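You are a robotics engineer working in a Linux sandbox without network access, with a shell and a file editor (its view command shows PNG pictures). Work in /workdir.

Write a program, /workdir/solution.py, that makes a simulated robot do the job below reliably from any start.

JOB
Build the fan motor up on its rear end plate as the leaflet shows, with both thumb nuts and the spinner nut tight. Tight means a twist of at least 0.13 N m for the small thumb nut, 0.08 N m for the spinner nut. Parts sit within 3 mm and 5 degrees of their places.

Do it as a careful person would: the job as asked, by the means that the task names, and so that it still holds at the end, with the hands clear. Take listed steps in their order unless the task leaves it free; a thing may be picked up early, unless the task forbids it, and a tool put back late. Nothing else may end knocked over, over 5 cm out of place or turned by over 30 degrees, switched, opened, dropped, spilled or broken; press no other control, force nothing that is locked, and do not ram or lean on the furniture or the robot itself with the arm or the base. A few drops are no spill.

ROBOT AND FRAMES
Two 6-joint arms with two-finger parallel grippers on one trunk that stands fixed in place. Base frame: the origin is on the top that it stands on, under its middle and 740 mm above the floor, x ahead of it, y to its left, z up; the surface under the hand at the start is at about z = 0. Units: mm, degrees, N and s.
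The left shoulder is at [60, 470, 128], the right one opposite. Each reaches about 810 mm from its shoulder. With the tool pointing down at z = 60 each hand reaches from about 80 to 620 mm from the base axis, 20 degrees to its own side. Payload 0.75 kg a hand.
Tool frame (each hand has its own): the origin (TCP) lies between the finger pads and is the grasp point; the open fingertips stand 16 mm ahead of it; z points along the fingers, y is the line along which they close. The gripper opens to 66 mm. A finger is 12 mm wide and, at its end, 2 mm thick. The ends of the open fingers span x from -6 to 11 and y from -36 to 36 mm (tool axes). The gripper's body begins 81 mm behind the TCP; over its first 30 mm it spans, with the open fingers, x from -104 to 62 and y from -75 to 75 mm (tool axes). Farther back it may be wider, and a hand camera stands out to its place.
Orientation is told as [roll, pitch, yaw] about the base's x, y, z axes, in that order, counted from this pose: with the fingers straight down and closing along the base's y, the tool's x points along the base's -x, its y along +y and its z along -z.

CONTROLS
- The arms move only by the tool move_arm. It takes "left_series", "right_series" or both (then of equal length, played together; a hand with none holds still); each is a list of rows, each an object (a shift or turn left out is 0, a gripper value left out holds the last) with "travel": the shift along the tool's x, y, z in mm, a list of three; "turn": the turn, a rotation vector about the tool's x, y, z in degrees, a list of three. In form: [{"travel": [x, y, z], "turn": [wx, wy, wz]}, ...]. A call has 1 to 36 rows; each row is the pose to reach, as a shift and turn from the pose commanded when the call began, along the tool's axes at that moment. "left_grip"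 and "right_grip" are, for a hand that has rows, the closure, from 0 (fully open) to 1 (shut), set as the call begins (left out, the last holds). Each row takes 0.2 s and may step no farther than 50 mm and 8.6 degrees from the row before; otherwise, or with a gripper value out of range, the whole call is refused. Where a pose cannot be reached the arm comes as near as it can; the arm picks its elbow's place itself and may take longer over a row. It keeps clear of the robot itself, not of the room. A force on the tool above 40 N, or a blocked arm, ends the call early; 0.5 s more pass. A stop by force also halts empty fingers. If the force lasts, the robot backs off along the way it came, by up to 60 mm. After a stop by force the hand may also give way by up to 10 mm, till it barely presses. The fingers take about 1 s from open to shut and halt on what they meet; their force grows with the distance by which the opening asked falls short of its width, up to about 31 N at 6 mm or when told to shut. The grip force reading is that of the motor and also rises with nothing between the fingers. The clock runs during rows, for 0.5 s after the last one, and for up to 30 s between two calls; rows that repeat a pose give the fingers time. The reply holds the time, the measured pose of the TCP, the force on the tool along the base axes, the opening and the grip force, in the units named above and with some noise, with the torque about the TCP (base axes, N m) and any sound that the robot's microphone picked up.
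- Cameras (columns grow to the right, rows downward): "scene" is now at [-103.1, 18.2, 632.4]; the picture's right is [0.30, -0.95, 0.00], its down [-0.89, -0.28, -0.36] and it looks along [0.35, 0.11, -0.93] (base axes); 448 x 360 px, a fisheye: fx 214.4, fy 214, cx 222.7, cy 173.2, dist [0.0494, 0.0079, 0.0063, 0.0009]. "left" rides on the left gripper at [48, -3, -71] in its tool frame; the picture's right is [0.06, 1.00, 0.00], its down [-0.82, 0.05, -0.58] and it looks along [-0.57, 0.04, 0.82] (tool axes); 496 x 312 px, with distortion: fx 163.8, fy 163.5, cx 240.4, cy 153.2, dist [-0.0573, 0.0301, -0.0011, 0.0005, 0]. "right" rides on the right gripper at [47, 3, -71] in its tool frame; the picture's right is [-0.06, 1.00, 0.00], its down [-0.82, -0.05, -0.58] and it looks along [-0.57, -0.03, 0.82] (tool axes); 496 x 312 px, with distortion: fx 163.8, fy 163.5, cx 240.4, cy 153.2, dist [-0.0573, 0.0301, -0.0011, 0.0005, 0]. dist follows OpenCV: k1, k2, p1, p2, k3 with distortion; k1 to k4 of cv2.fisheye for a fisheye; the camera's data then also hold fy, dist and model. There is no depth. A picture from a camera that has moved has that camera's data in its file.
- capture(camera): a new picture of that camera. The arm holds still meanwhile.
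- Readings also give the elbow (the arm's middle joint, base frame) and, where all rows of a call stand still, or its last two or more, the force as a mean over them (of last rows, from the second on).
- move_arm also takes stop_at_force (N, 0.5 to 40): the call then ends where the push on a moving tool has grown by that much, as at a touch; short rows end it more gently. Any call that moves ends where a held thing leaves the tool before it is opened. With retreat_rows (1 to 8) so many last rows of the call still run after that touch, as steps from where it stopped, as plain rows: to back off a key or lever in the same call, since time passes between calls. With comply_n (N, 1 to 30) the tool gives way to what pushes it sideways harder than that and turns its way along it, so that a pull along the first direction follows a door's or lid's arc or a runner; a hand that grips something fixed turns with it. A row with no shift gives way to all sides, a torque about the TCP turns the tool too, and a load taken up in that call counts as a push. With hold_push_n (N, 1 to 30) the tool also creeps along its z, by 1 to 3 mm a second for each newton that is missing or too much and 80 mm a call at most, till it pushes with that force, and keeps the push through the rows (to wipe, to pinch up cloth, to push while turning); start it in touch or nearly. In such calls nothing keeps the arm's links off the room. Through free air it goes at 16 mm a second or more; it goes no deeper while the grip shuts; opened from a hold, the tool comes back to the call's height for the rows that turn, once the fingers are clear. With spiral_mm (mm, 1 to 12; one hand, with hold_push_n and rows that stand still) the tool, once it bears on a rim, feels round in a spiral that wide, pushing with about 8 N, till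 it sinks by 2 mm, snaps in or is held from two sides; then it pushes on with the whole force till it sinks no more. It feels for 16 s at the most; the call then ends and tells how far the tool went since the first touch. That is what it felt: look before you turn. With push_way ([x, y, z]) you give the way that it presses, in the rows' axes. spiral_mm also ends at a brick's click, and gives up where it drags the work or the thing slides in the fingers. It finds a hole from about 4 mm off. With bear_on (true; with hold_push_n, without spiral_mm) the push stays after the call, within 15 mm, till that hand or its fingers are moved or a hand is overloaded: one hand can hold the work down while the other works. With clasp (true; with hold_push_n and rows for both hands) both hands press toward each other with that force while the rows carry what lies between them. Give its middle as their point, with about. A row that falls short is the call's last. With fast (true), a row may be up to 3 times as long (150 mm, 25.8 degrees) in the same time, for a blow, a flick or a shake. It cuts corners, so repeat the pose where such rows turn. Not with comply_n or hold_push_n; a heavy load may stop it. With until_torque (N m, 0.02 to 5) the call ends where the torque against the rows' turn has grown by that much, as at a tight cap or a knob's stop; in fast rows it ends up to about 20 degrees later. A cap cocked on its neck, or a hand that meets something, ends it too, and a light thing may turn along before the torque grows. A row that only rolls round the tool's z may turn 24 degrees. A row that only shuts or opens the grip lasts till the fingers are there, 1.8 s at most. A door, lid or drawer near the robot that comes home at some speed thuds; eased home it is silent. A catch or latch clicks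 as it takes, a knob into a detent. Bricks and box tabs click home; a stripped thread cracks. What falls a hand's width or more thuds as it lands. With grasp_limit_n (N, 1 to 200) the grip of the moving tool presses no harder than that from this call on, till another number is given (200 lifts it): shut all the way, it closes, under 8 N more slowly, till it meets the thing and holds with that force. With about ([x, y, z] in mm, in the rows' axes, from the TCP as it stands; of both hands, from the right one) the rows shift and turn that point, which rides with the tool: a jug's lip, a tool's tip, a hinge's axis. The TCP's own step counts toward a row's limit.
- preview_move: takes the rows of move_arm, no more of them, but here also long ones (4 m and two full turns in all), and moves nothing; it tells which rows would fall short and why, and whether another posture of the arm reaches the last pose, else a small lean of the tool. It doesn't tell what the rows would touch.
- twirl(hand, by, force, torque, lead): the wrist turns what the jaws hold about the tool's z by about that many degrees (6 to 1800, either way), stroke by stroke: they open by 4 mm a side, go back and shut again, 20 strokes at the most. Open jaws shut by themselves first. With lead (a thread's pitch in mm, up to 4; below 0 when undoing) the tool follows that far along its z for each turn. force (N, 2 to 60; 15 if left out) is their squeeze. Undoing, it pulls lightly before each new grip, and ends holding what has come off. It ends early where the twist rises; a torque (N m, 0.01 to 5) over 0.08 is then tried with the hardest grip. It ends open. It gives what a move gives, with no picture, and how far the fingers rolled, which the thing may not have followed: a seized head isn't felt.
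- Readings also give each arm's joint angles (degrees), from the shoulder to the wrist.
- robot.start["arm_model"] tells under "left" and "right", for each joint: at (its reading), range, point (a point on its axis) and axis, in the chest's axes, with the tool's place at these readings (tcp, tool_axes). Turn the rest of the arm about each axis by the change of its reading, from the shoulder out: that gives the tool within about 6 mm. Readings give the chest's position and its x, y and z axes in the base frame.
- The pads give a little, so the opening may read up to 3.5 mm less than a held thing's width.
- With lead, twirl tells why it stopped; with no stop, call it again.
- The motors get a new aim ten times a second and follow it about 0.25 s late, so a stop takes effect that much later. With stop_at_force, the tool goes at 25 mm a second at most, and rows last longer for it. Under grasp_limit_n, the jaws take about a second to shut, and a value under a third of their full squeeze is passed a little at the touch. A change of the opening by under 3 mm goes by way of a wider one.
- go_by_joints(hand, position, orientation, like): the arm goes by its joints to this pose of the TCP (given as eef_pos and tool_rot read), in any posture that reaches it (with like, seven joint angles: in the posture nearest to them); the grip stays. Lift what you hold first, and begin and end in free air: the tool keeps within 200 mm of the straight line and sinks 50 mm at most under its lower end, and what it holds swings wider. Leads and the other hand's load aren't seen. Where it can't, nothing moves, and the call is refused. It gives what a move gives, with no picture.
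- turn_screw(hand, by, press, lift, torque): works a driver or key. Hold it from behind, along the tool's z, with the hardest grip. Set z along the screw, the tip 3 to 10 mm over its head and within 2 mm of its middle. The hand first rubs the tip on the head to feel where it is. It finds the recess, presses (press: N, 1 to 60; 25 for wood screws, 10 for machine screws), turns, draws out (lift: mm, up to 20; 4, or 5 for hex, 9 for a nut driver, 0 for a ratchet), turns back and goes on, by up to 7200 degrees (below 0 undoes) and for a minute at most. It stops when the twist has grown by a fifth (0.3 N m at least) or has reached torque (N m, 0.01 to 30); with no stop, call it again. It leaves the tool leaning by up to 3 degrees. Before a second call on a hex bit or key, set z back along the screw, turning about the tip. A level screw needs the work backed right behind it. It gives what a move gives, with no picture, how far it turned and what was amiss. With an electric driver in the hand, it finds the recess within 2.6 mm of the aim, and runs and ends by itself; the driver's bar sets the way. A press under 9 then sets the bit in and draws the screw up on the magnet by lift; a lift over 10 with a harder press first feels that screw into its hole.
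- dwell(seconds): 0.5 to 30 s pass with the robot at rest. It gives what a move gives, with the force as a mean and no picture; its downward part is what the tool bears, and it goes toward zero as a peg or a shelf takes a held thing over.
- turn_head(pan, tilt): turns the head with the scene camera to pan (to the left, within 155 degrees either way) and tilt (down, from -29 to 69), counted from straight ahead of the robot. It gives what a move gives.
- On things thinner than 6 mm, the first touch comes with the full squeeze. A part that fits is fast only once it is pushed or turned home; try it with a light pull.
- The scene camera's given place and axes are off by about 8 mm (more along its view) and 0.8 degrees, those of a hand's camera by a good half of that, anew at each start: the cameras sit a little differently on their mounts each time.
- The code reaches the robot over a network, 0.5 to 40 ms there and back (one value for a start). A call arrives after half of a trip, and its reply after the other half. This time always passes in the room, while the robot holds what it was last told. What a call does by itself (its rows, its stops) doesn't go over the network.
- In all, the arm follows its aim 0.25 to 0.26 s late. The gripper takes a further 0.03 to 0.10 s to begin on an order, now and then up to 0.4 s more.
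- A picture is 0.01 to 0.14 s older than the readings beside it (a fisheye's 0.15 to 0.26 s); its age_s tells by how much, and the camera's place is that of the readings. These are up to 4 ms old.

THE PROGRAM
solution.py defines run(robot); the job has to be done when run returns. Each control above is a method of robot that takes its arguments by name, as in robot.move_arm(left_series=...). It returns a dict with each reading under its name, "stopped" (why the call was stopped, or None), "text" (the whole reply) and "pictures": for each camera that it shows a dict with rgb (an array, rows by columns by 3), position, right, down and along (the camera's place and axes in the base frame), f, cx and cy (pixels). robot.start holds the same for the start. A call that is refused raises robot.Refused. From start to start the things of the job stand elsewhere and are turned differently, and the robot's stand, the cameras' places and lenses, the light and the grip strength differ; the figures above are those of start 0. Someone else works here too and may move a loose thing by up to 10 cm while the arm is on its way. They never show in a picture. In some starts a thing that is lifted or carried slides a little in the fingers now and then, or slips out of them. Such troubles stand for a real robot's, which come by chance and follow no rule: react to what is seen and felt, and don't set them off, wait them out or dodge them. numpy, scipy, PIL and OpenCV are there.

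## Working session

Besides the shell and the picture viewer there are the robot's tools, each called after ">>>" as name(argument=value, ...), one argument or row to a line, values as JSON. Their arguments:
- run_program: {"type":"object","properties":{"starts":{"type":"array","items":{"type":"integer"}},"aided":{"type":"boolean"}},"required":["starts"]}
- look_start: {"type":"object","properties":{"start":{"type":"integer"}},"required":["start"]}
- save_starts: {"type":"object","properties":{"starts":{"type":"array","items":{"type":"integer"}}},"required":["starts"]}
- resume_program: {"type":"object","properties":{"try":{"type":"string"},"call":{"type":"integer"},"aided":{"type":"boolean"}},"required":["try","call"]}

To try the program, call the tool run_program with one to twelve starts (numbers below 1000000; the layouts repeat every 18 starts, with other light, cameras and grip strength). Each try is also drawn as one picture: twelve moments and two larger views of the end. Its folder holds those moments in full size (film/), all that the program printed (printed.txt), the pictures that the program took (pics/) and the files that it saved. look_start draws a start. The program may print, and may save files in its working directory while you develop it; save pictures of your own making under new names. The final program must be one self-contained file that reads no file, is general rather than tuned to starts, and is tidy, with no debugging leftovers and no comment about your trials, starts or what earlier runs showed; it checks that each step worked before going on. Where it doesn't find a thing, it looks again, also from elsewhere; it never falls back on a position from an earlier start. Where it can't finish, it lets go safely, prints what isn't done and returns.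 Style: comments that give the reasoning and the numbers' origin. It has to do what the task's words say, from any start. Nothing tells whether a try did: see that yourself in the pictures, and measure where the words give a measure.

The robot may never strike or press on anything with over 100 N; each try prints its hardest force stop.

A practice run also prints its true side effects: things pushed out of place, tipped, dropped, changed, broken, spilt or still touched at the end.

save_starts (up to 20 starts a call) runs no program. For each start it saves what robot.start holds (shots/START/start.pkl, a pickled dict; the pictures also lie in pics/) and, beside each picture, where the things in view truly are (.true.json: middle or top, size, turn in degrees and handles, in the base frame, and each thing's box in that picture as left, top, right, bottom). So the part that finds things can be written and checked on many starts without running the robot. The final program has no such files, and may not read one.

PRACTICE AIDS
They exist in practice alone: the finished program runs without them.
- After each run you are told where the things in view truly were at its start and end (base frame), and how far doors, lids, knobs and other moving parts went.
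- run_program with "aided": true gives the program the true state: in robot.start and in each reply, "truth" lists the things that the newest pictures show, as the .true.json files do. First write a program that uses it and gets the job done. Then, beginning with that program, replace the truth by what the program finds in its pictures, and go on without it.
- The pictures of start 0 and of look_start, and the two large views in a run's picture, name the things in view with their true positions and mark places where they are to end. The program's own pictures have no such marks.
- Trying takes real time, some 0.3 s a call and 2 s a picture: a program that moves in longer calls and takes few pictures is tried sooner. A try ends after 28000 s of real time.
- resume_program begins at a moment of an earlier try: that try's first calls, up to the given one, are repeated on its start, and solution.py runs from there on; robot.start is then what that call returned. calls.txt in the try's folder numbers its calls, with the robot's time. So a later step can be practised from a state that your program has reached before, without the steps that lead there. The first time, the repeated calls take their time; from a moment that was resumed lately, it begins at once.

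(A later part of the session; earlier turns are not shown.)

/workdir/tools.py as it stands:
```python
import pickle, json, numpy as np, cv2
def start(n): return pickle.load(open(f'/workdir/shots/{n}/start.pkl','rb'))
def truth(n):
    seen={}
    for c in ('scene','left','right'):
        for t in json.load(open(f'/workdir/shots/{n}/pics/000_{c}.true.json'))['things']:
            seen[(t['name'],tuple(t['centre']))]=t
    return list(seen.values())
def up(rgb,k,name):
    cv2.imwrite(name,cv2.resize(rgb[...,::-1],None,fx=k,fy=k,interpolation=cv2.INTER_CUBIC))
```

View /workdir/v/s1.png

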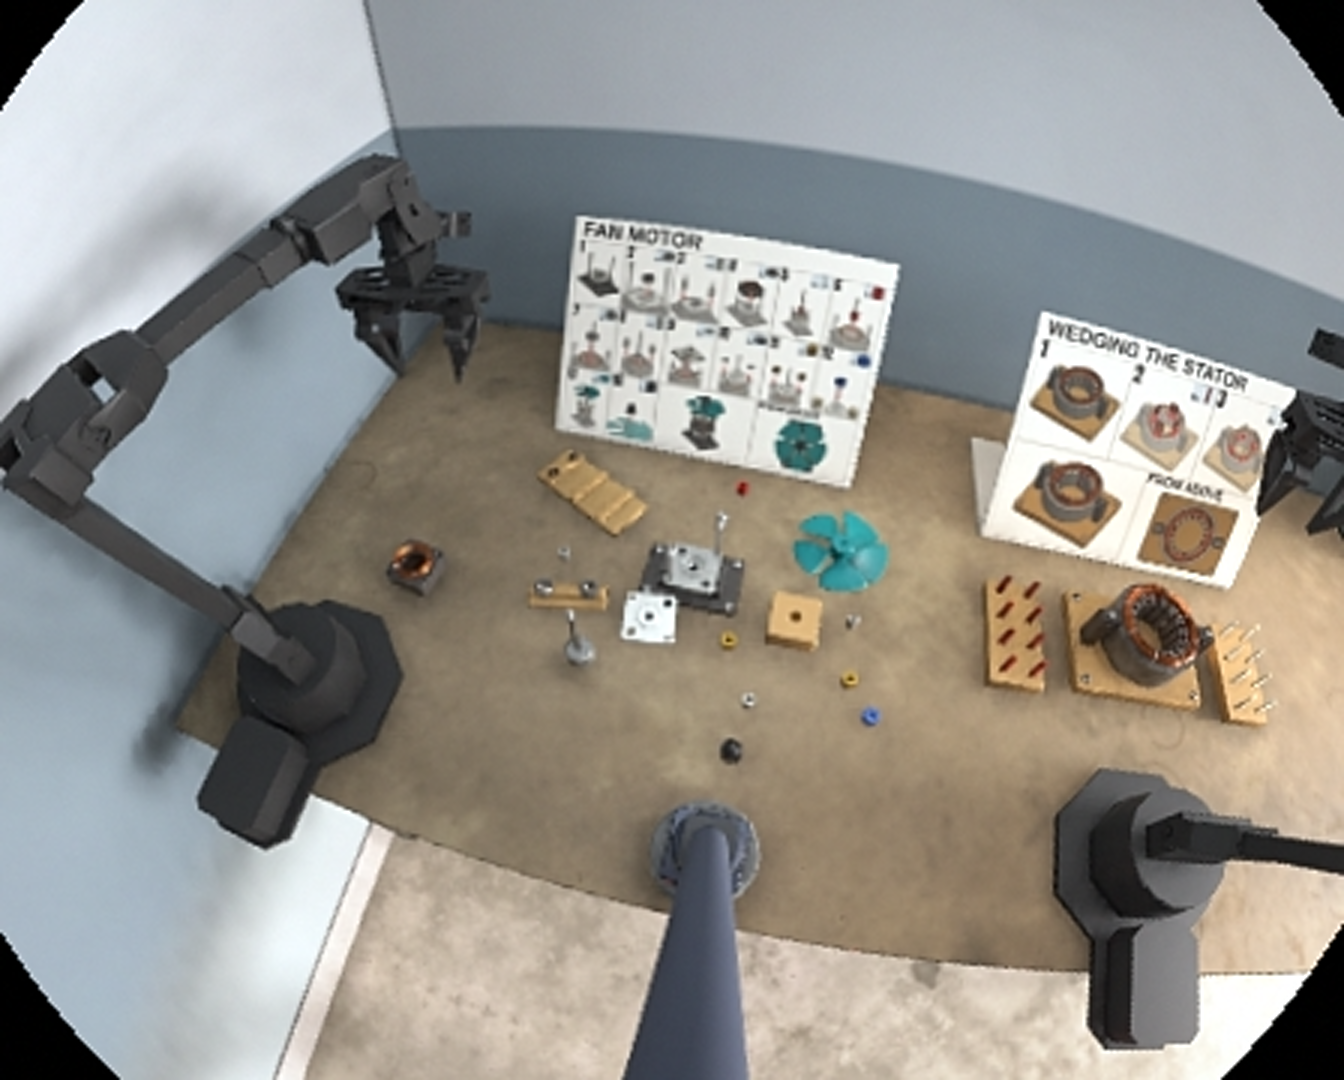

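View /workdir/v/r0.png

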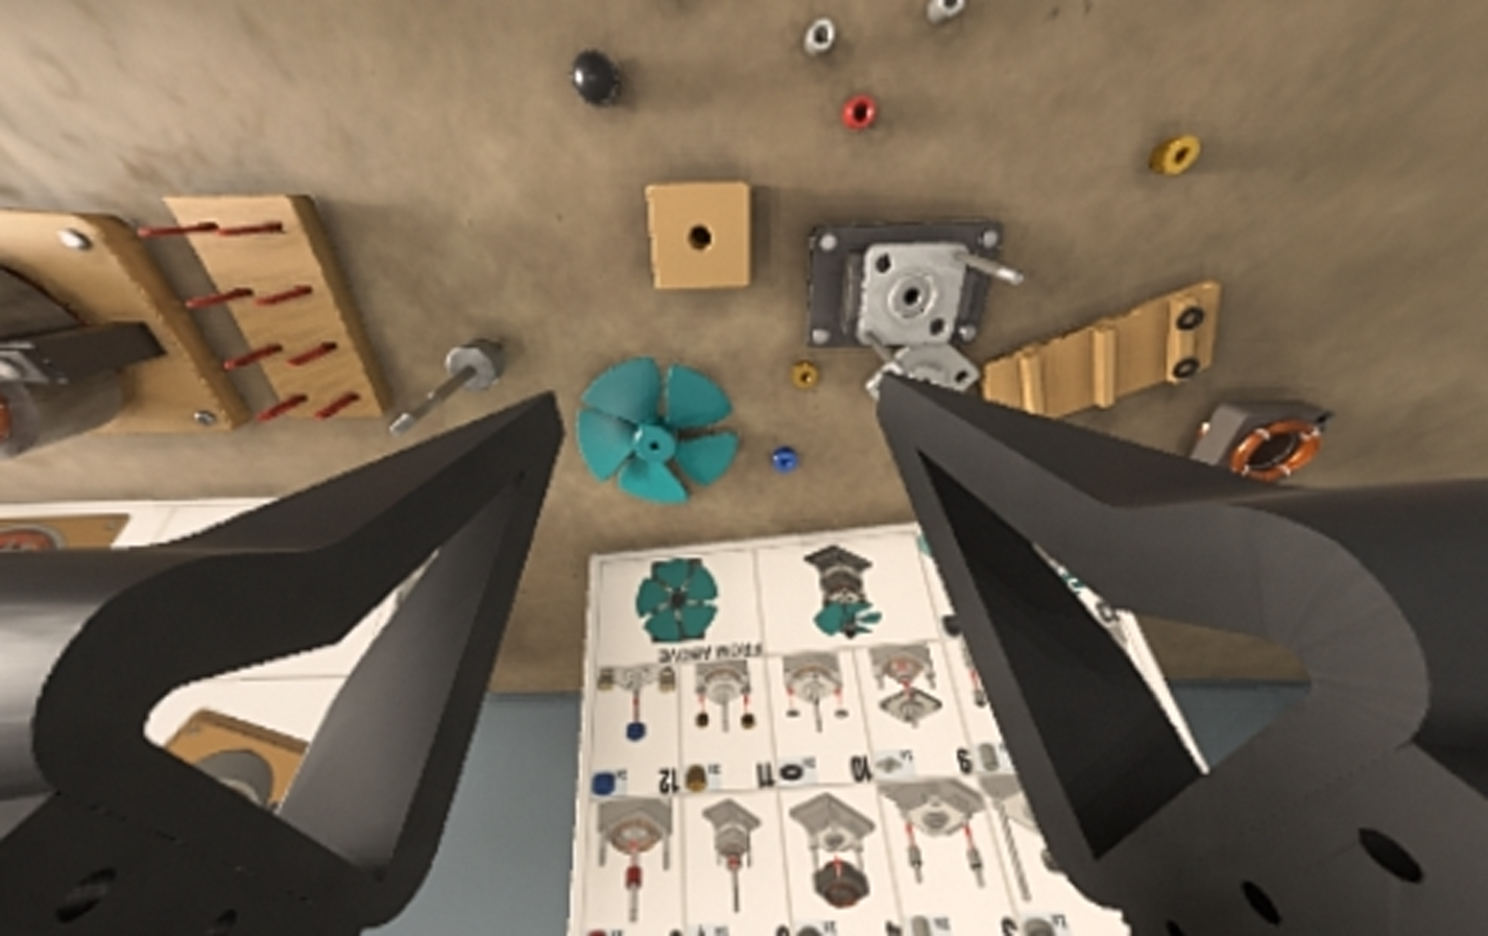

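```bash
cd /workdir; cat >> tools.py <<'E'
from scipy.spatial.transform import Rotation as Rot
def camR(p): return np.array([p['right'],p['down'],p['along']],float).T
def KD(p):
    return np.array([[p['f'],0,p['cx']],[0,p['fy'],p['cy']],[0,0,1.]]), np.array(p['dist'],float)
def ray(p,uv):
    K,D=KD(p); uv=np.array(uv,float).reshape(-1,1,2)
    n=(cv2.fisheye.undistortPoints(uv,K,D) if p['model']=='fisheye' else cv2.undistortPoints(uv,K,D)).reshape(-1,2)
    d=np.c_[n,np.ones(len(n))]@camR(p).T
    return d/np.linalg.norm(d,axis=1,keepdims=True)
def onplane(p,uv,z=0):
    d=ray(p,uv); c=np.array(p['position'],float)
    return c+d*((z-c[2])/d[:,2])[:,None]
def proj(p,X):
    K,D=KD(p); X=(np.array(X,float).reshape(-1,3)-p['position'])@camR(p)
    if p['model']=='fisheye': return cv2.fisheye.projectPoints(X.reshape(-1,1,3),np.zeros(3),np.zeros(3),K,D)[0].reshape(-1,2)
    return cv2.projectPoints(X,np.zeros(3),np.zeros(3),K,D)[0].reshape(-1,2)
E
python3 - <<'E'
from tools import *
p=start(1)['pictures']['scene']
print(onplane(p,np.array([[556,428],[850,486]])/3))
print(ray(p,np.array([[578,216],[898,264]])/3))
print(onplane(p,np.array([[578,216],[898,264]])/3,260))
print(onplane(p,np.array([[690,565]])/3,30))
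for n in range(18):
    s=start(n); print(n,[ (c,s['pictures'][c]['f'],s['pictures'][c]['cx'],list(s['pictures'][c]['dist'])) for c in ('scene','left')])
ims=[cv2.resize(start(n)['pictures']['scene']['rgb'][...,::-1],None,fx=1.4,fy=1.4,interpolation=cv2.INTER_CUBIC) for n in range(18)]
for k in range(2):
    cv2.imwrite(f'v/all{k}.png',np.vstack([np.hstack(ims[9*k+3*r:9*k+3*r+3]) for r in range(3)]))
E
```

```text
[[522.92123834 333.40358548   0.        ]
 [513.19901176 -90.55254341   0.        ]]
[[ 0.83499034  0.33999862 -0.43265699]
 [ 0.87685367 -0.13269725 -0.46208126]]
[[674.92587815 327.04878258 260.        ]
 [662.26622076 -93.57180628 260.        ]]
[[318.87711125  90.43628079  30.        ]]
0 [('scene', 214.4, 222.7, [np.float64(0.0494), np.float64(0.0079), np.float64(0.0063), np.float64(0.0009)]), ('left', 163.8, 240.4, [np.float64(-0.0573), np.float64(0.0301), np.float64(-0.0011), np.float64(0.0005), np.float64(0.0)])]
1 [('scene', 214.4, 222.7, [np.float64(0.0494), np.float64(0.0079), np.float64(0.0063), np.float64(0.0009)]), ('left', 163.8, 240.4, [np.float64(-0.0573), np.float64(0.0301), np.float64(-0.0011), np.float64(0.0005), np.float64(0.0)])]
2 [('scene', 214.4, 222.7, [np.float64(0.0494), np.float64(0.0079), np.float64(0.0063), np.float64(0.0009)]), ('left', 163.8, 240.4, [np.float64(-0.0573), np.float64(0.0301), np.float64(-0.0011), np.float64(0.0005), np.float64(0.0)])]
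3 [('scene', 214.4, 222.7, [np.float64(0.0494), np.float64(0.0079), np.float64(0.0063), np.float64(0.0009)]), ('left', 163.8, 240.4, [np.float64(-0.0573), np.float64(0.0301), np.float64(-0.0011), np.float64(0.0005), np.float64(0.0)])]
4 [('scene', 214.4, 222.7, [np.float64(0.0494), np.float64(0.0079), np.float64(0.0063), np.float64(0.0009)]), ('left', 163.8, 240.4, [np.float64(-0.0573), np.float64(0.0301), np.float64(-0.0011), np.float64(0.0005), np.float64(0.0)])]
5 [('scene', 214.4, 222.7, [np.float64(0.0494), np.float64(0.0079), np.float64(0.0063), np.float64(0.0009)]), ('left', 163.8, 240.4, [np.float64(-0.0573), np.float64(0.0301), np.float64(-0.0011), np.float64(0.0005), np.float64(0.0)])]
6 [('scene', 214.4, 222.7, [np.float64(0.0494), np.float64(0.0079), np.float64(0.0063), np.float64(0.0009)]), ('left', 163.8, 240.4, [np.float64(-0.0573), np.float64(0.0301), np.float64(-0.0011), np.float64(0.0005), np.float64(0.0)])]
7 [('scene', 214.4, 222.7, [np.float64(0.0494), np.float64(0.0079), np.float64(0.0063), np.float64(0.0009)]), ('left', 163.8, 240.4, [np.float64(-0.0573), np.float64(0.0301), np.float64(-0.0011), np.float64(0.0005), np.float64(0.0)])]
8 [('scene', 214.4, 222.7, [np.float64(0.0494), np.float64(0.0079), np.float64(0.0063), np.float64(0.0009)]), ('left', 163.8, 240.4, [np.float64(-0.0573), np.float64(0.0301), np.float64(-0.0011), np.float64(0.0005), np.float64(0.0)])]
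9 [('scene', 214.4, 222.7, [np.float64(0.0494), np.float64(0.0079), np.float64(0.0063), np.float64(0.0009)]), ('left', 163.8, 240.4, [np.float64(-0.0573), np.float64(0.0301), np.float64(-0.0011), np.float64(0.0005), np.float64(0.0)])]
10 [('scene', 214.4, 222.7, [np.float64(0.0494), np.float64(0.0079), np.float64(0.0063), np.float64(0.0009)]), ('left', 163.8, 240.4, [np.float64(-0.0573), np.float64(0.0301), np.float64(-0.0011), np.float64(0.0005), np.float64(0.0)])]
11 [('scene', 214.4, 222.7, [np.float64(0.0494), np.float64(0.0079), np.float64(0.0063), np.float64(0.0009)]), ('left', 163.8, 240.4, [np.float64(-0.0573), np.float64(0.0301), np.float64(-0.0011), np.float64(0.0005), np.float64(0.0)])]
12 [('scene', 214.4, 222.7, [np.float64(0.0494), np.float64(0.0079), np.float64(0.0063), np.float64(0.0009)]), ('left', 163.8, 240.4, [np.float64(-0.0573), np.float64(0.0301), np.float64(-0.0011), np.float64(0.0005), np.float64(0.0)])]
13 [('scene', 214.4, 222.7, [np.float64(0.0494), np.float64(0.0079), np.float64(0.0063), np.float64(0.0009)]), ('left', 163.8, 240.4, [np.float64(-0.0573), np.float64(0.0301), np.float64(-0.0011), np.float64(0.0005), np.float64(0.0)])]
14 [('scene', 214.4, 222.7, [np.float64(0.0494), np.float64(0.0079), np.float64(0.0063), np.float64(0.0009)]), ('left', 163.8, 240.4, [np.float64(-0.0573), np.float64(0.0301), np.float64(-0.0011), np.float64(0.0005), np.float64(0.0)])]
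15 [('scene', 214.4, 222.7, [np.float64(0.0494), np.float64(0.0079), np.float64(0.0063), np.float64(0.0009)]), ('left', 163.8, 240.4, [np.float64(-0.0573), np.float64(0.0301), np.float64(-0.0011), np.float64(0.0005), np.float64(0.0)])]
16 [('scene', 214.4, 222.7, [np.float64(0.0494), np.float64(0.0079), np.float64(0.0063), np.float64(0.0009)]), ('left', 163.8, 240.4, [np.float64(-0.0573), np.float64(0.0301), np.float64(-0.0011), np.float64(0.0005), np.float64(0.0)])]
17 [('scene', 214.4, 222.7, [np.float64(0.0494), np.float64(0.0079), np.float64(0.0063), np.float64(0.0009)]), ('left', 163.8, 240.4, [np.float64(-0.0573), np.float64(0.0301), np.float64(-0.0011), np.float64(0.0005), np.float64(0.0)])]
```

View /workdir/v/all0.png

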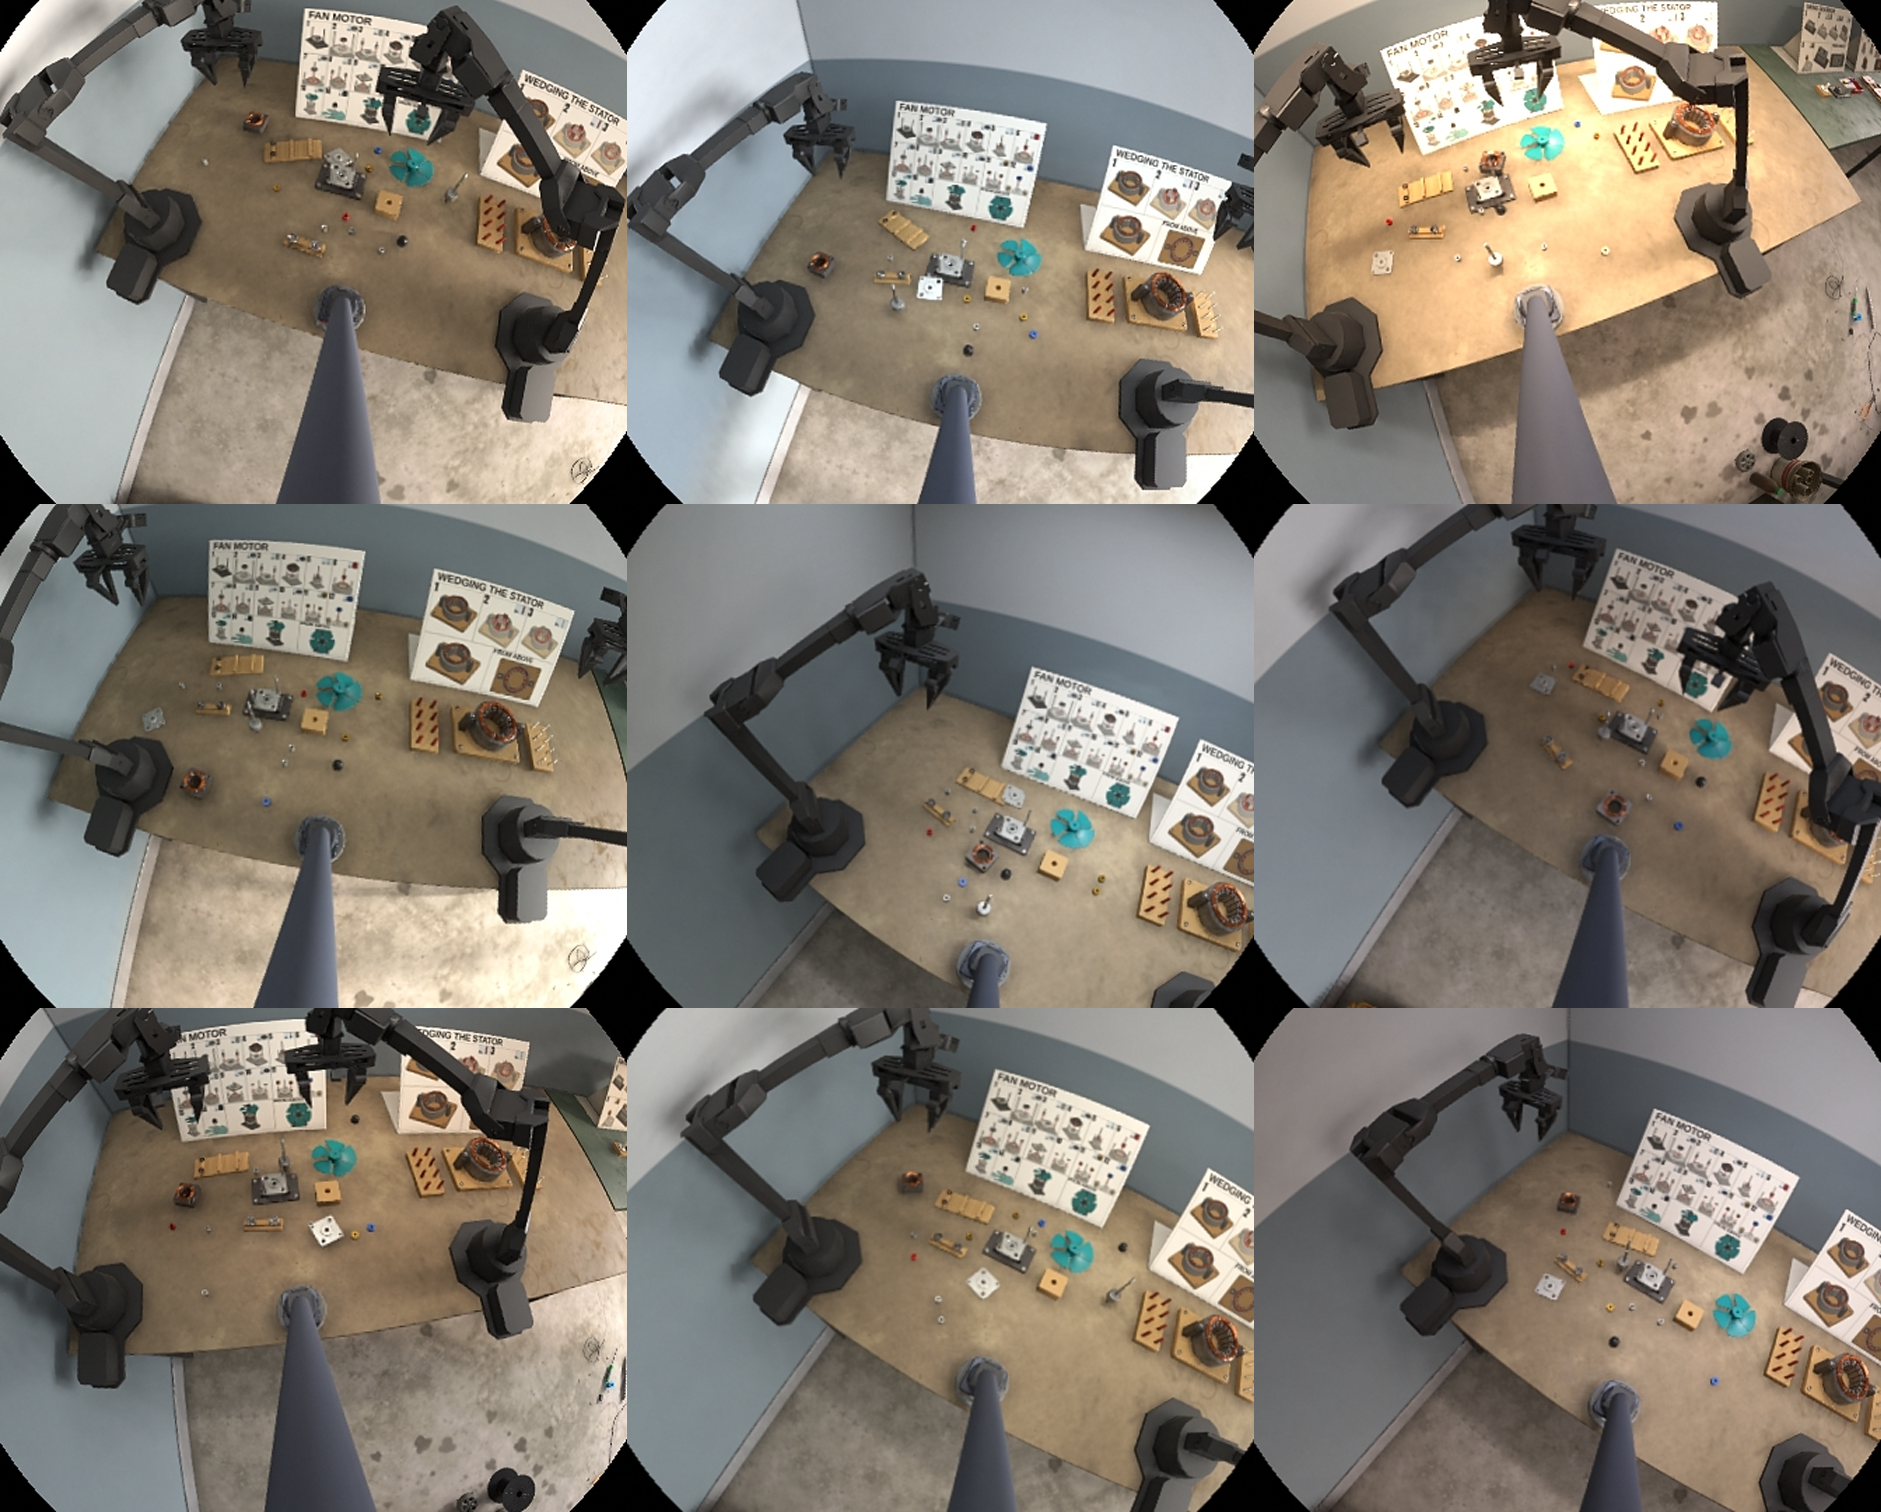

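```bash
cd /workdir; mkdir -p exp; cat > exp/base.py <<'E'
import numpy as np, cv2, pickle, time
from scipy.spatial.transform import Rotation as Rot
R0=np.diag([-1.,1,-1])
def rpy(r,p,y): return Rot.from_euler('xyz',[r,p,y],degrees=True).as_matrix()@R0
class Arm:
    def __init__(s,robot,side):
        s.robot=robot; s.side=side; s.r=robot.start
        s.p=np.array(s.r[side+'_eef_pos'],float); s.R=rpy(*s.r[side+'_tool_rot'])
    def pos(s): return np.array(s.r[s.side+'_eef_pos'],float)
    def rot(s): return rpy(*s.r[s.side+'_tool_rot'])
    def go(s,p=None,R=None,grip=None,step=40,hold=0,**kw):
        p=s.p if p is None else np.array(p,float); R=s.R if R is None else R
        d=s.R.T@(p-s.p); w=Rot.from_matrix(s.R.T@R).as_rotvec(degrees=True)
        n=int(max(1,np.ceil(np.linalg.norm(d)/step),np.ceil(np.linalg.norm(w)/8)))
        rows=[{'travel':list(map(float,d*min(i,n)/n)),'turn':list(map(float,w*min(i,n)/n))} for i in range(1,n+1+hold)]
        a={s.side+'_series':rows}
        if grip is not None: a[s.side+'_grip']=grip
        s.r=s.robot.move_arm(**a,**kw); s.p,s.R=p,R
        return s.r
    def cap(s): 
        s.r=s.robot.capture(camera=s.side); return s.r['pictures'][s.side]
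E
cat exp/base.py > solution.py; cat >> solution.py <<'E'
def run(robot):
    L=Arm(robot,'left'); log=[]
    def shot(tag):
        t=time.time()
        r=robot.capture(camera='left'); log.append((tag,r))
        print(tag,time.time()-t,list(r.keys()),list(r['pictures']))
    r=L.go([340,300,300]); print(r['text']); print(r.keys(), r['pictures'].keys())
    R=rpy(0,-35,0); cam=np.array([48,-3,-71.])
    n=np.array([-np.cos(np.radians(20)),0,np.sin(np.radians(20))])
    for z in (300,220,130):
        for y in ((270,170,70,-30) if z!=220 else (-30,70,170,270)):
            c=np.array([520+0.364*z,y,z])+n*150
            r=L.go(c-R@cam,R); print(L.p.round(1),r['left_eef_pos'],r['left_tool_rot'],r['left_force'],r['stopped'])
            shot(f'leaf{z}_{y}')
    L.go([330,200,260],rpy(0,0,0))
    for p in ([330,90,200],[300,90,170],[360,90,170]):
        r=L.go(p,rpy(0,0,0)); print(r['text']); shot('fix')
    pickle.dump(log,open('log.pkl','wb'))
E
```

```text
(no output)
```

>>> run_program(
  starts=[1],
  aided=true,
)

```text
start 1: the program ran to its end; ended at 21 s after 32 calls; force stops 0; side effects: none; picture: runs/003_start1/film.png
truly, at the start (base frame, mm): motor bearing middle [256.0, 190.0, 21.0], turned -78.0 degrees; motor bearing middle [246.0, 243.0, 21.0], turned -78.0 degrees; stud sleeve middle [293.0, -113.0, 8.0], turned 32.0 degrees; stud sleeve middle [303.0, 238.0, 8.0], turned -110.0 degrees; stud sleeve middle [171.0, -12.0, 8.0], turned 135.0 degrees; stud sleeve middle [403.0, 63.0, 8.0], turned -2.0 degrees; wound stator middle [233.0, 408.0, 18.0], turned 82.0 degrees; motor rotor middle [172.0, 173.0, 64.0], turned -126.0 degrees; shaft spacer middle [460.0, 46.0, 7.0], turned 66.0 degrees; front end plate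 middle [244.0, 116.0, 9.0], turned -172.0 degrees; fibre washer middle [449.0, 275.0, 18.0], turned -118.0 degrees; fibre washer middle [418.0, 292.0, 18.0], turned -118.0 degrees; drive collar middle [182.0, -146.0, 5.0], turned 83.0 degrees; fan impeller middle [392.0, -91.0, 11.0], turned 106.0 degrees; small thumb nut middle [236.0, 23.0, 7.0], turned 53.0 degrees; small thumb nut middle [218.0, -117.0, 7.0], turned -163.0 degrees
truly, at the end (base frame, mm): motor bearing middle [256.0, 190.0, 21.0], turned -78.0 degrees; motor bearing middle [246.0, 243.0, 21.0], turned -78.0 degrees; stud sleeve middle [293.0, -113.0, 8.0], turned 32.0 degrees; stud sleeve middle [303.0, 238.0, 8.0], turned -110.0 degrees; stud sleeve middle [171.0, -12.0, 8.0], turned 135.0 degrees; stud sleeve middle [403.0, 63.0, 8.0], turned -2.0 degrees; wound stator middle [233.0, 408.0, 18.0], turned 82.0 degrees; motor rotor middle [172.0, 173.0, 64.0], turned -126.0 degrees; shaft spacer middle [460.0, 46.0, 7.0], turned 66.0 degrees; front end plate middle [244.0, 116.0, 9.0], turned -172.0 degrees; fibre washer middle [449.0, 275.0, 18.0], turned -118.0 degrees; fibre washer middle [418.0, 292.0, 18.0], turned -118.0 degrees; drive collar middle [182.0, -146.0, 5.0], turned 83.0 degrees; fan impeller middle [392.0, -91.0, 11.0], turned 106.0 degrees; small thumb nut middle [236.0, 23.0, 7.0], turned 53.0 degrees; small thumb nut middle [218.0, -117.0, 7.0], turned -163.0 degrees
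tures'] ['left']
time: 18.7
left_eef_pos: [329.1, 295.8, 200.9]
left_tool_rot: [-0.2, -0.4, -0.2]
left_force: [0.0, 0.5, 1.7]
left_moment: [0.0, 0.09, -0.03]
left_grip_width: 65.9
left_grip_force: 0.0
left_joint angles: [32.9, -7.3, 0.0, 103.6, 0.0, 83.3, 32.7]
left_elbow: [78.4, 459.0, 433.7]
right_eef_pos: [300.5, -469.7, 323.8]
right_tool_rot: [0.1, 0.9, 0.3]
right_force: [-0.8, 0.2, 0.3]
right_moment: [0.01, 0.03, -0.03]
right_grip_width: 65.9
right_grip_force: 0.1
right_joint angles: [0.0, -19.0, 0.0, 91.1, 0.1, 108.9, -0.3]
right_elbow: [20.8, -470.6, 431.3]
left joints allow a turn about the tool's z of: [200.0, -140.0]
chest position: [0.0, 0.1, 128.1]
chest axes: [[1.0, 0.0, 0.0], [0.0, 1.0, 0.0], [0.0, 0.0, 1.0]]
head pan, tilt: [13.7, 52.8]
fix 1.5392429828643799 ['stopped', 'text', 'taken', 'truth', 'pictures'] ['left']
time: 19.7
left_eef_pos: [300.9, 293.8, 165.9]
left_tool_rot: [0.3, 0.2, 0.0]
left_force: [4.3, -2.0, 0.4]
left_moment: [0.02, 0.05, -0.03]
left_grip_width: 65.9
left_grip_force: 0.1
left_joint angles: [36.3, -9.8, 0.0, 113.0, -0.1, 77.2, 36.2]
left_elbow: [66.3, 467.0, 432.1]
right_eef_pos: [300.5, -469.7, 323.8]
right_tool_rot: [0.1, 0.9, 0.3]
right_force: [0.4, 1.2, -0.8]
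right_moment: [0.01, 0.02, -0.02]
right_grip_width: 65.9
right_grip_force: 0.0
right_joint angles: [0.0, -19.0, 0.0, 91.1, 0.1, 108.9, -0.3]
right_elbow: [20.8, -470.6, 431.3]
left joints allow a turn about the tool's z of: [210.0, -130.0]
chest position: [0.0, 0.1, 128.1]
chest axes: [[1.0, 0.0, 0.0], [0.0, 1.0, 0.0], [0.0, 0.0, 1.0]]
head pan, tilt: [13.7, 52.8]
fix 1.2189531326293945 ['stopped', 'text', 'taken', 'truth', 'pictures'] ['left']
time: 20.6
left_eef_pos: [354.9, 293.5, 166.3]
left_tool_rot: [0.1, 0.0, 0.2]
left_force: [-3.0, 1.8, -1.6]
left_moment: [-0.05, -0.07, 0.05]
left_grip_width: 65.9
left_grip_force: 0.1
left_joint angles: [31.0, -1.7, 0.0, 104.0, -0.1, 77.8, 31.2]
left_elbow: [101.3, 442.9, 429.8]
right_eef_pos: [300.5, -469.7, 323.8]
right_tool_rot: [0.1, 0.9, 0.3]
right_force: [0.0, 0.9, 0.3]
right_moment: [-0.02, 0.01, -0.03]
right_grip_width: 65.9
right_grip_force: 0.1
right_joint angles: [0.0, -19.0, 0.0, 91.1, 0.1, 108.9, -0.3]
right_elbow: [20.8, -470.6, 431.3]
left joints allow a turn about the tool's z of: [200.0, -140.0]
chest position: [0.0, 0.1, 128.1]
chest axes: [[1.0, 0.0, 0.0], [0.0, 1.0, 0.0], [0.0, 0.0, 1.0]]
head pan, tilt: [13.7, 52.8]
fix 1.230797290802002 ['stopped', 'text', 'taken', 'truth', 'pictures'] ['left']
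```

```bash
cd /workdir; ls runs/003_start1 runs/003_start1/*/; cat runs/003_start1/calls.txt | cut -c1-250; head -c 6000 runs/003_start1/printed.txt
```

```text
runs/003_start1:
calls.txt
film
film.png
log.pkl
pics
printed.txt
solution.py

runs/003_start1/film/:
00_0s.png
01_0s.png
02_5s.png
03_5s.png
04_5s.png
05_11s.png
06_11s.png
07_17s.png
08_17s.png
09_17s.png
10_21s.png
11_21s.png

runs/003_start1/pics/:
000_left.json
000_left.png
000_right.json
000_right.png
000_scene.json
000_scene.png
003_left.json
003_left.png
005_left.json
005_left.png
008_left.json
008_left.png
010_left.json
010_left.png
012_left.json
012_left.png
014_left.json
014_left.png
016_left.json
016_left.png
019_left.json
019_left.png
021_left.json
021_left.png
023_left.json
023_left.png
025_left.json
025_left.png
027_left.json
027_left.png
031_left.json
031_left.png
033_left.json
033_left.png
035_left.json
035_left.png
1 1.2 s move_arm
2 2.9 s move_arm
3 2.9 s capture
4 4.3 s move_arm
5 4.3 s capture
6 5.0 s move_arm
7 5.0 s capture
8 5.8 s move_arm
9 5.8 s capture
10 7.1 s move_arm
11 7.1 s capture
12 8.3 s move_arm
13 8.3 s capture
14 9.4 s move_arm
15 9.5 s capture
16 10.6 s move_arm
17 10.6 s capture
18 11.8 s move_arm
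19 11.8 s capture
20 12.9 s move_arm
21 12.9 s capture
22 14.1 s move_arm
23 14.1 s capture
24 15.2 s move_arm
25 15.2 s capture
26 17.4 s move_arm
27 18.7 s move_arm
28 18.8 s capture
29 19.7 s move_arm
30 19.7 s capture
31 20.6 s move_arm
32 20.7 s capture
time: 1.2
left_eef_pos: [336.2, 301.5, 298.9]
left_tool_rot: [0.6, 0.7, -0.4]
left_force: [-3.7, 1.4, -3.6]
left_moment: [-0.04, -0.02, -0.05]
left_grip_width: 65.9
left_grip_force: 0.0
left_joint angles: [31.5, -4.8, 0.0, 81.9, -0.2, 103.8, 31.1]
left_elbow: [88.9, 454.1, 431.6]
right_eef_pos: [300.4, -469.5, 323.8]
right_tool_rot: [0.0, 1.0, 0.4]
right_force: [0.2, 0.8, 0.4]
right_moment: [-0.06, 0.04, -0.05]
right_grip_width: 65.9
right_grip_force: 0.2
right_joint angles: [0.1, -19.0, 0.0, 91.1, 0.0, 109.0, -0.3]
right_elbow: [20.1, -469.2, 431.2]
left joints allow a turn about the tool's z of: [200.0, -140.0]
chest position: [0.0, 0.1, 128.1]
chest axes: [[1.0, 0.0, 0.0], [0.0, 1.0, 0.0], [0.0, 0.0, 1.0]]
head pan, tilt: [13.7, 52.8]
dict_keys(['stopped', 'text', 'time', 'left_eef_pos', 'left_tool_rot', 'left_force', 'left_moment', 'left_grip_width', 'left_grip_force', 'left_joint angles', 'left_elbow', 'right_eef_pos', 'right_tool_rot', 'right_force', 'right_moment', 'right_grip_width', 'right_grip_force', 'right_joint angles', 'right_elbow', "left joints allow a turn about the tool's z of", 'chest position', 'chest axes', 'head pan, tilt', 'truth', 'pictures']) dict_keys([])
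[568.3 273.  320.7] [565.4, 271.0, 318.3] [0.1, -34.0, -0.2] [-7.0, 2.1, -4.0] None
leaf300_270 1.3168795108795166 ['stopped', 'text', 'taken', 'truth', 'pictures'] ['left']
[568.3 173.  320.7] [568.5, 179.1, 315.8] [0.4, -34.4, -0.1] [-3.5, 2.4, -2.8] None
leaf300_170 1.2481234073638916 ['stopped', 'text', 'taken', 'truth', 'pictures'] ['left']
[568.3  73.  320.7] [569.1, 179.2, 318.2] [0.2, -34.9, 0.2] [-2.7, 2.9, -2.0] None
leaf300_70 1.9386165142059326 ['stopped', 'text', 'taken', 'truth', 'pictures'] ['left']
[568.3 -27.  320.7] [569.7, 176.9, 316.1] [0.4, -34.8, -0.2] [0.4, 0.4, 0.4] None
leaf300_-30 1.216212511062622 ['stopped', 'text', 'taken', 'truth', 'pictures'] ['left']
[539.2 -27.  240.7] [541.7, 175.6, 227.8] [1.1, -34.0, -0.5] [7.3, -5.0, 2.0] None
leaf220_-30 1.16184401512146 ['stopped', 'text', 'taken', 'truth', 'pictures'] ['left']
[539.2  73.  240.7] [540.8, 274.7, 231.0] [0.5, -34.2, 0.1] [6.1, -3.4, 1.2] None
leaf220_70 1.2908706665039062 ['stopped', 'text', 'taken', 'truth', 'pictures'] ['left']
[539.2 173.  240.7] [540.8, 376.8, 231.3] [0.0, -34.1, 0.4] [5.8, -1.1, 1.6] None
leaf220_170 1.2737798690795898 ['stopped', 'text', 'taken', 'truth', 'pictures'] ['left']
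[539.2 273.  240.7] [542.6, 477.6, 230.8] [-0.5, -34.0, 0.6] [5.7, -1.0, 1.3] None
leaf220_270 1.7163619995117188 ['stopped', 'text', 'taken', 'truth', 'pictures'] ['left']
[506.4 273.  150.7] [505.8, 476.6, 142.9] [-0.7, -34.1, 0.8] [6.3, 0.7, -1.0] None
leaf130_270 1.376173734664917 ['stopped', 'text', 'taken', 'truth', 'pictures'] ['left']
[506.4 173.  150.7] [501.0, 375.7, 146.9] [-0.2, -34.7, 0.1] [-4.6, 2.2, -0.8] None
leaf130_170 1.3053464889526367 ['stopped', 'text', 'taken', 'truth', 'pictures'] ['left']
[506.4  73.  150.7] [503.0, 280.6, 148.5] [0.1, -34.8, -0.2] [-3.5, 1.9, -0.1] None
leaf130_70 1.3355684280395508 ['stopped', 'text', 'taken', 'truth', 'pictures'] ['left']
[506.4 -27.  150.7] [502.3, 179.3, 148.2] [0.5, -34.8, -0.5] [-4.5, 4.1, -1.1] None
leaf130_-30 1.3593626022338867 ['stopped', 'text', 'taken', 'truth', 'pictures'] ['left']
time: 18.7
left_eef_pos: [329.1, 295.8, 200.9]
left_tool_rot: [-0.2, -0.4, -0.2]
left_force: [0.0, 0.5, 1.7]
left_moment: [0.0, 0.09, -0.03]
left_grip_width: 65.9
left_grip_force: 0.0
left_joint angles: [32.9, -7.3, 0.0, 103.6, 0.0, 83.3, 32.7]
left_elbow: [78.4, 459.0, 433.7]
right_eef_pos: [300.5, -469.7, 323.8]
right_tool_rot: [0.1, 0.9, 0.3]
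right_force: [-0.8, 0.2, 0.3]
right_moment: [0.01, 0.03, -0.03]
right_grip_width: 65.9
right_grip_force: 0.1
right_joint angles: [0.0, -19.0, 0.0, 91.1, 0.1, 108.9, -0.3]
right_elbow: [20.8, -470.6, 431.3]
left joints allow a turn about the tool's z of: [200.0, -140.0]
chest position: [0.0, 0.1, 128.1]
chest axes: [[1.0, 0.0, 0.0], [0.0, 1.0, 0.0], [0.0, 0.0, 1.0]]
head pan, tilt: [13.7, 52.8]
fix 1.5392429828643799 ['stopped', 'text', 'taken', 'truth', 'pictures'] ['left']
time: 19.7
left_eef_pos: [300.9, 293.8, 165.9]
left_tool_rot: [0.3, 0.2, 0.0]
left_force: [4.3, -2.0, 0.4]
left_moment: [0.02, 0.05, -0.03]
left_grip_width: 65.9
left_grip_force: 0.1
left_joint angles: [36.3, -9.8, 0.0, 113.0, -0.1, 77.2, 36.2]
left_elbow: [66.3, 467.0, 432.1]
right_eef_pos: [300.5, -469.7, 323.8]
right_tool_rot: [0.1, 0.9, 0.3]
right_force: [0.4, 1.2, -0.8]
right_moment: [0.01, 0.02, -0.02]
right_grip_width: 65.9
right_grip_force: 0.0
right_joint angles: [0.0, -19.0, 0.0, 91.1, 0.1, 108.9, -0.3]
right_elbow: [20.8, -470.6, 431.3]
left joints allow a turn about the tool's z of: [210.0, -130.0]
chest position: [0.0, 0.1, 128.1]
chest axes: [[1.0, 0.0, 0.0], [0.0, 1.0, 0.0], [0.0, 0.0, 1.0]]
head pan, tilt: [13.7, 52.8]
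fix 1.2189531326293945 ['stopped', 'text', 'taken', 'truth', 'pictures'] ['left']
time: 20.6
left_eef_pos: [354.9, 293.5, 166.3]
left_tool_rot: [0.1, 0.0, 0.2]
left_force: [-3.0, 1.8, -1.6]
left_moment: [-0.05, -0.07, 0.05]
left_grip_width: 65.9
left_grip_force: 0.1
left_joint angles: [31.0, -1.7, 0.0, 104.0, -0.1, 77.8, 31.2]
left_elbow: [101.3, 442.9, 429.8]
right_eef_pos: [300.5, -469.7, 323.8]
right_tool_rot: [0.1, 0.9, 0.3]
right_force: [0.0, 0.9, 0.3]
right_moment: [-0.02, 0.01, -0.03]
right_grip_width: 65.9
right_grip_force: 0.1
right_joint angles: [0.0, -19.0, 0.0, 91.1, 0.1, 108.9, -0.3]
right_elbow: [20.8, -470.6, 431.3]
left joints allow a turn about the tool's z of: [200.0, -140.0]
chest position: [0.0, 0.1, 128.1]
chest axes: [[1.0, 0.0, 0.0], [0.0, 1.0, 0.0], [0.0, 0.0, 1.0]]
head pan, tilt: [13.7, 52.8]
fix 1.230797290802002 ['stopped', 'text', 'taken', 'truth', 'pictures'] ['left']
```

View /workdir/runs/003_start1/film.png

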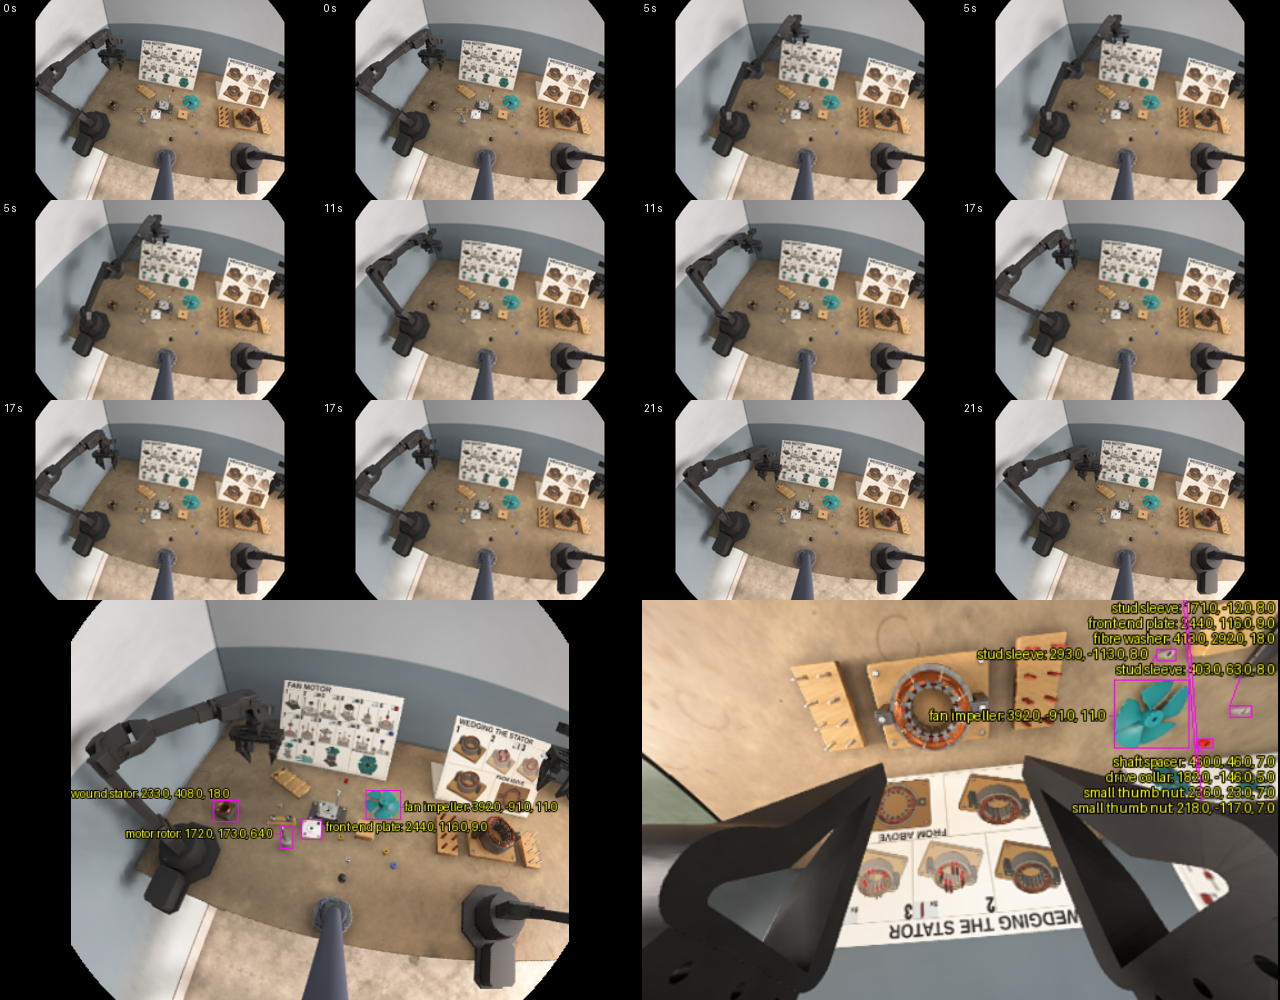

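```bash
cd /workdir; python3 - <<'E'
from tools import *
log=pickle.load(open('runs/003_start1/log.pkl','rb'))
print(log[0][1]['text'], log[0][1]['taken'])
ims=[r['pictures']['left']['rgb'][::-1,::-1,::-1] for t,r in log]
ims=[cv2.resize(i,None,fx=2,fy=2,interpolation=cv2.INTER_CUBIC) for i in ims]
cv2.imwrite('v/a.png',np.vstack([np.hstack([ims[0],ims[1]]),np.hstack([ims[5],ims[4]]),np.hstack([ims[10],ims[11]])]))
E
```

```text
taken 
```

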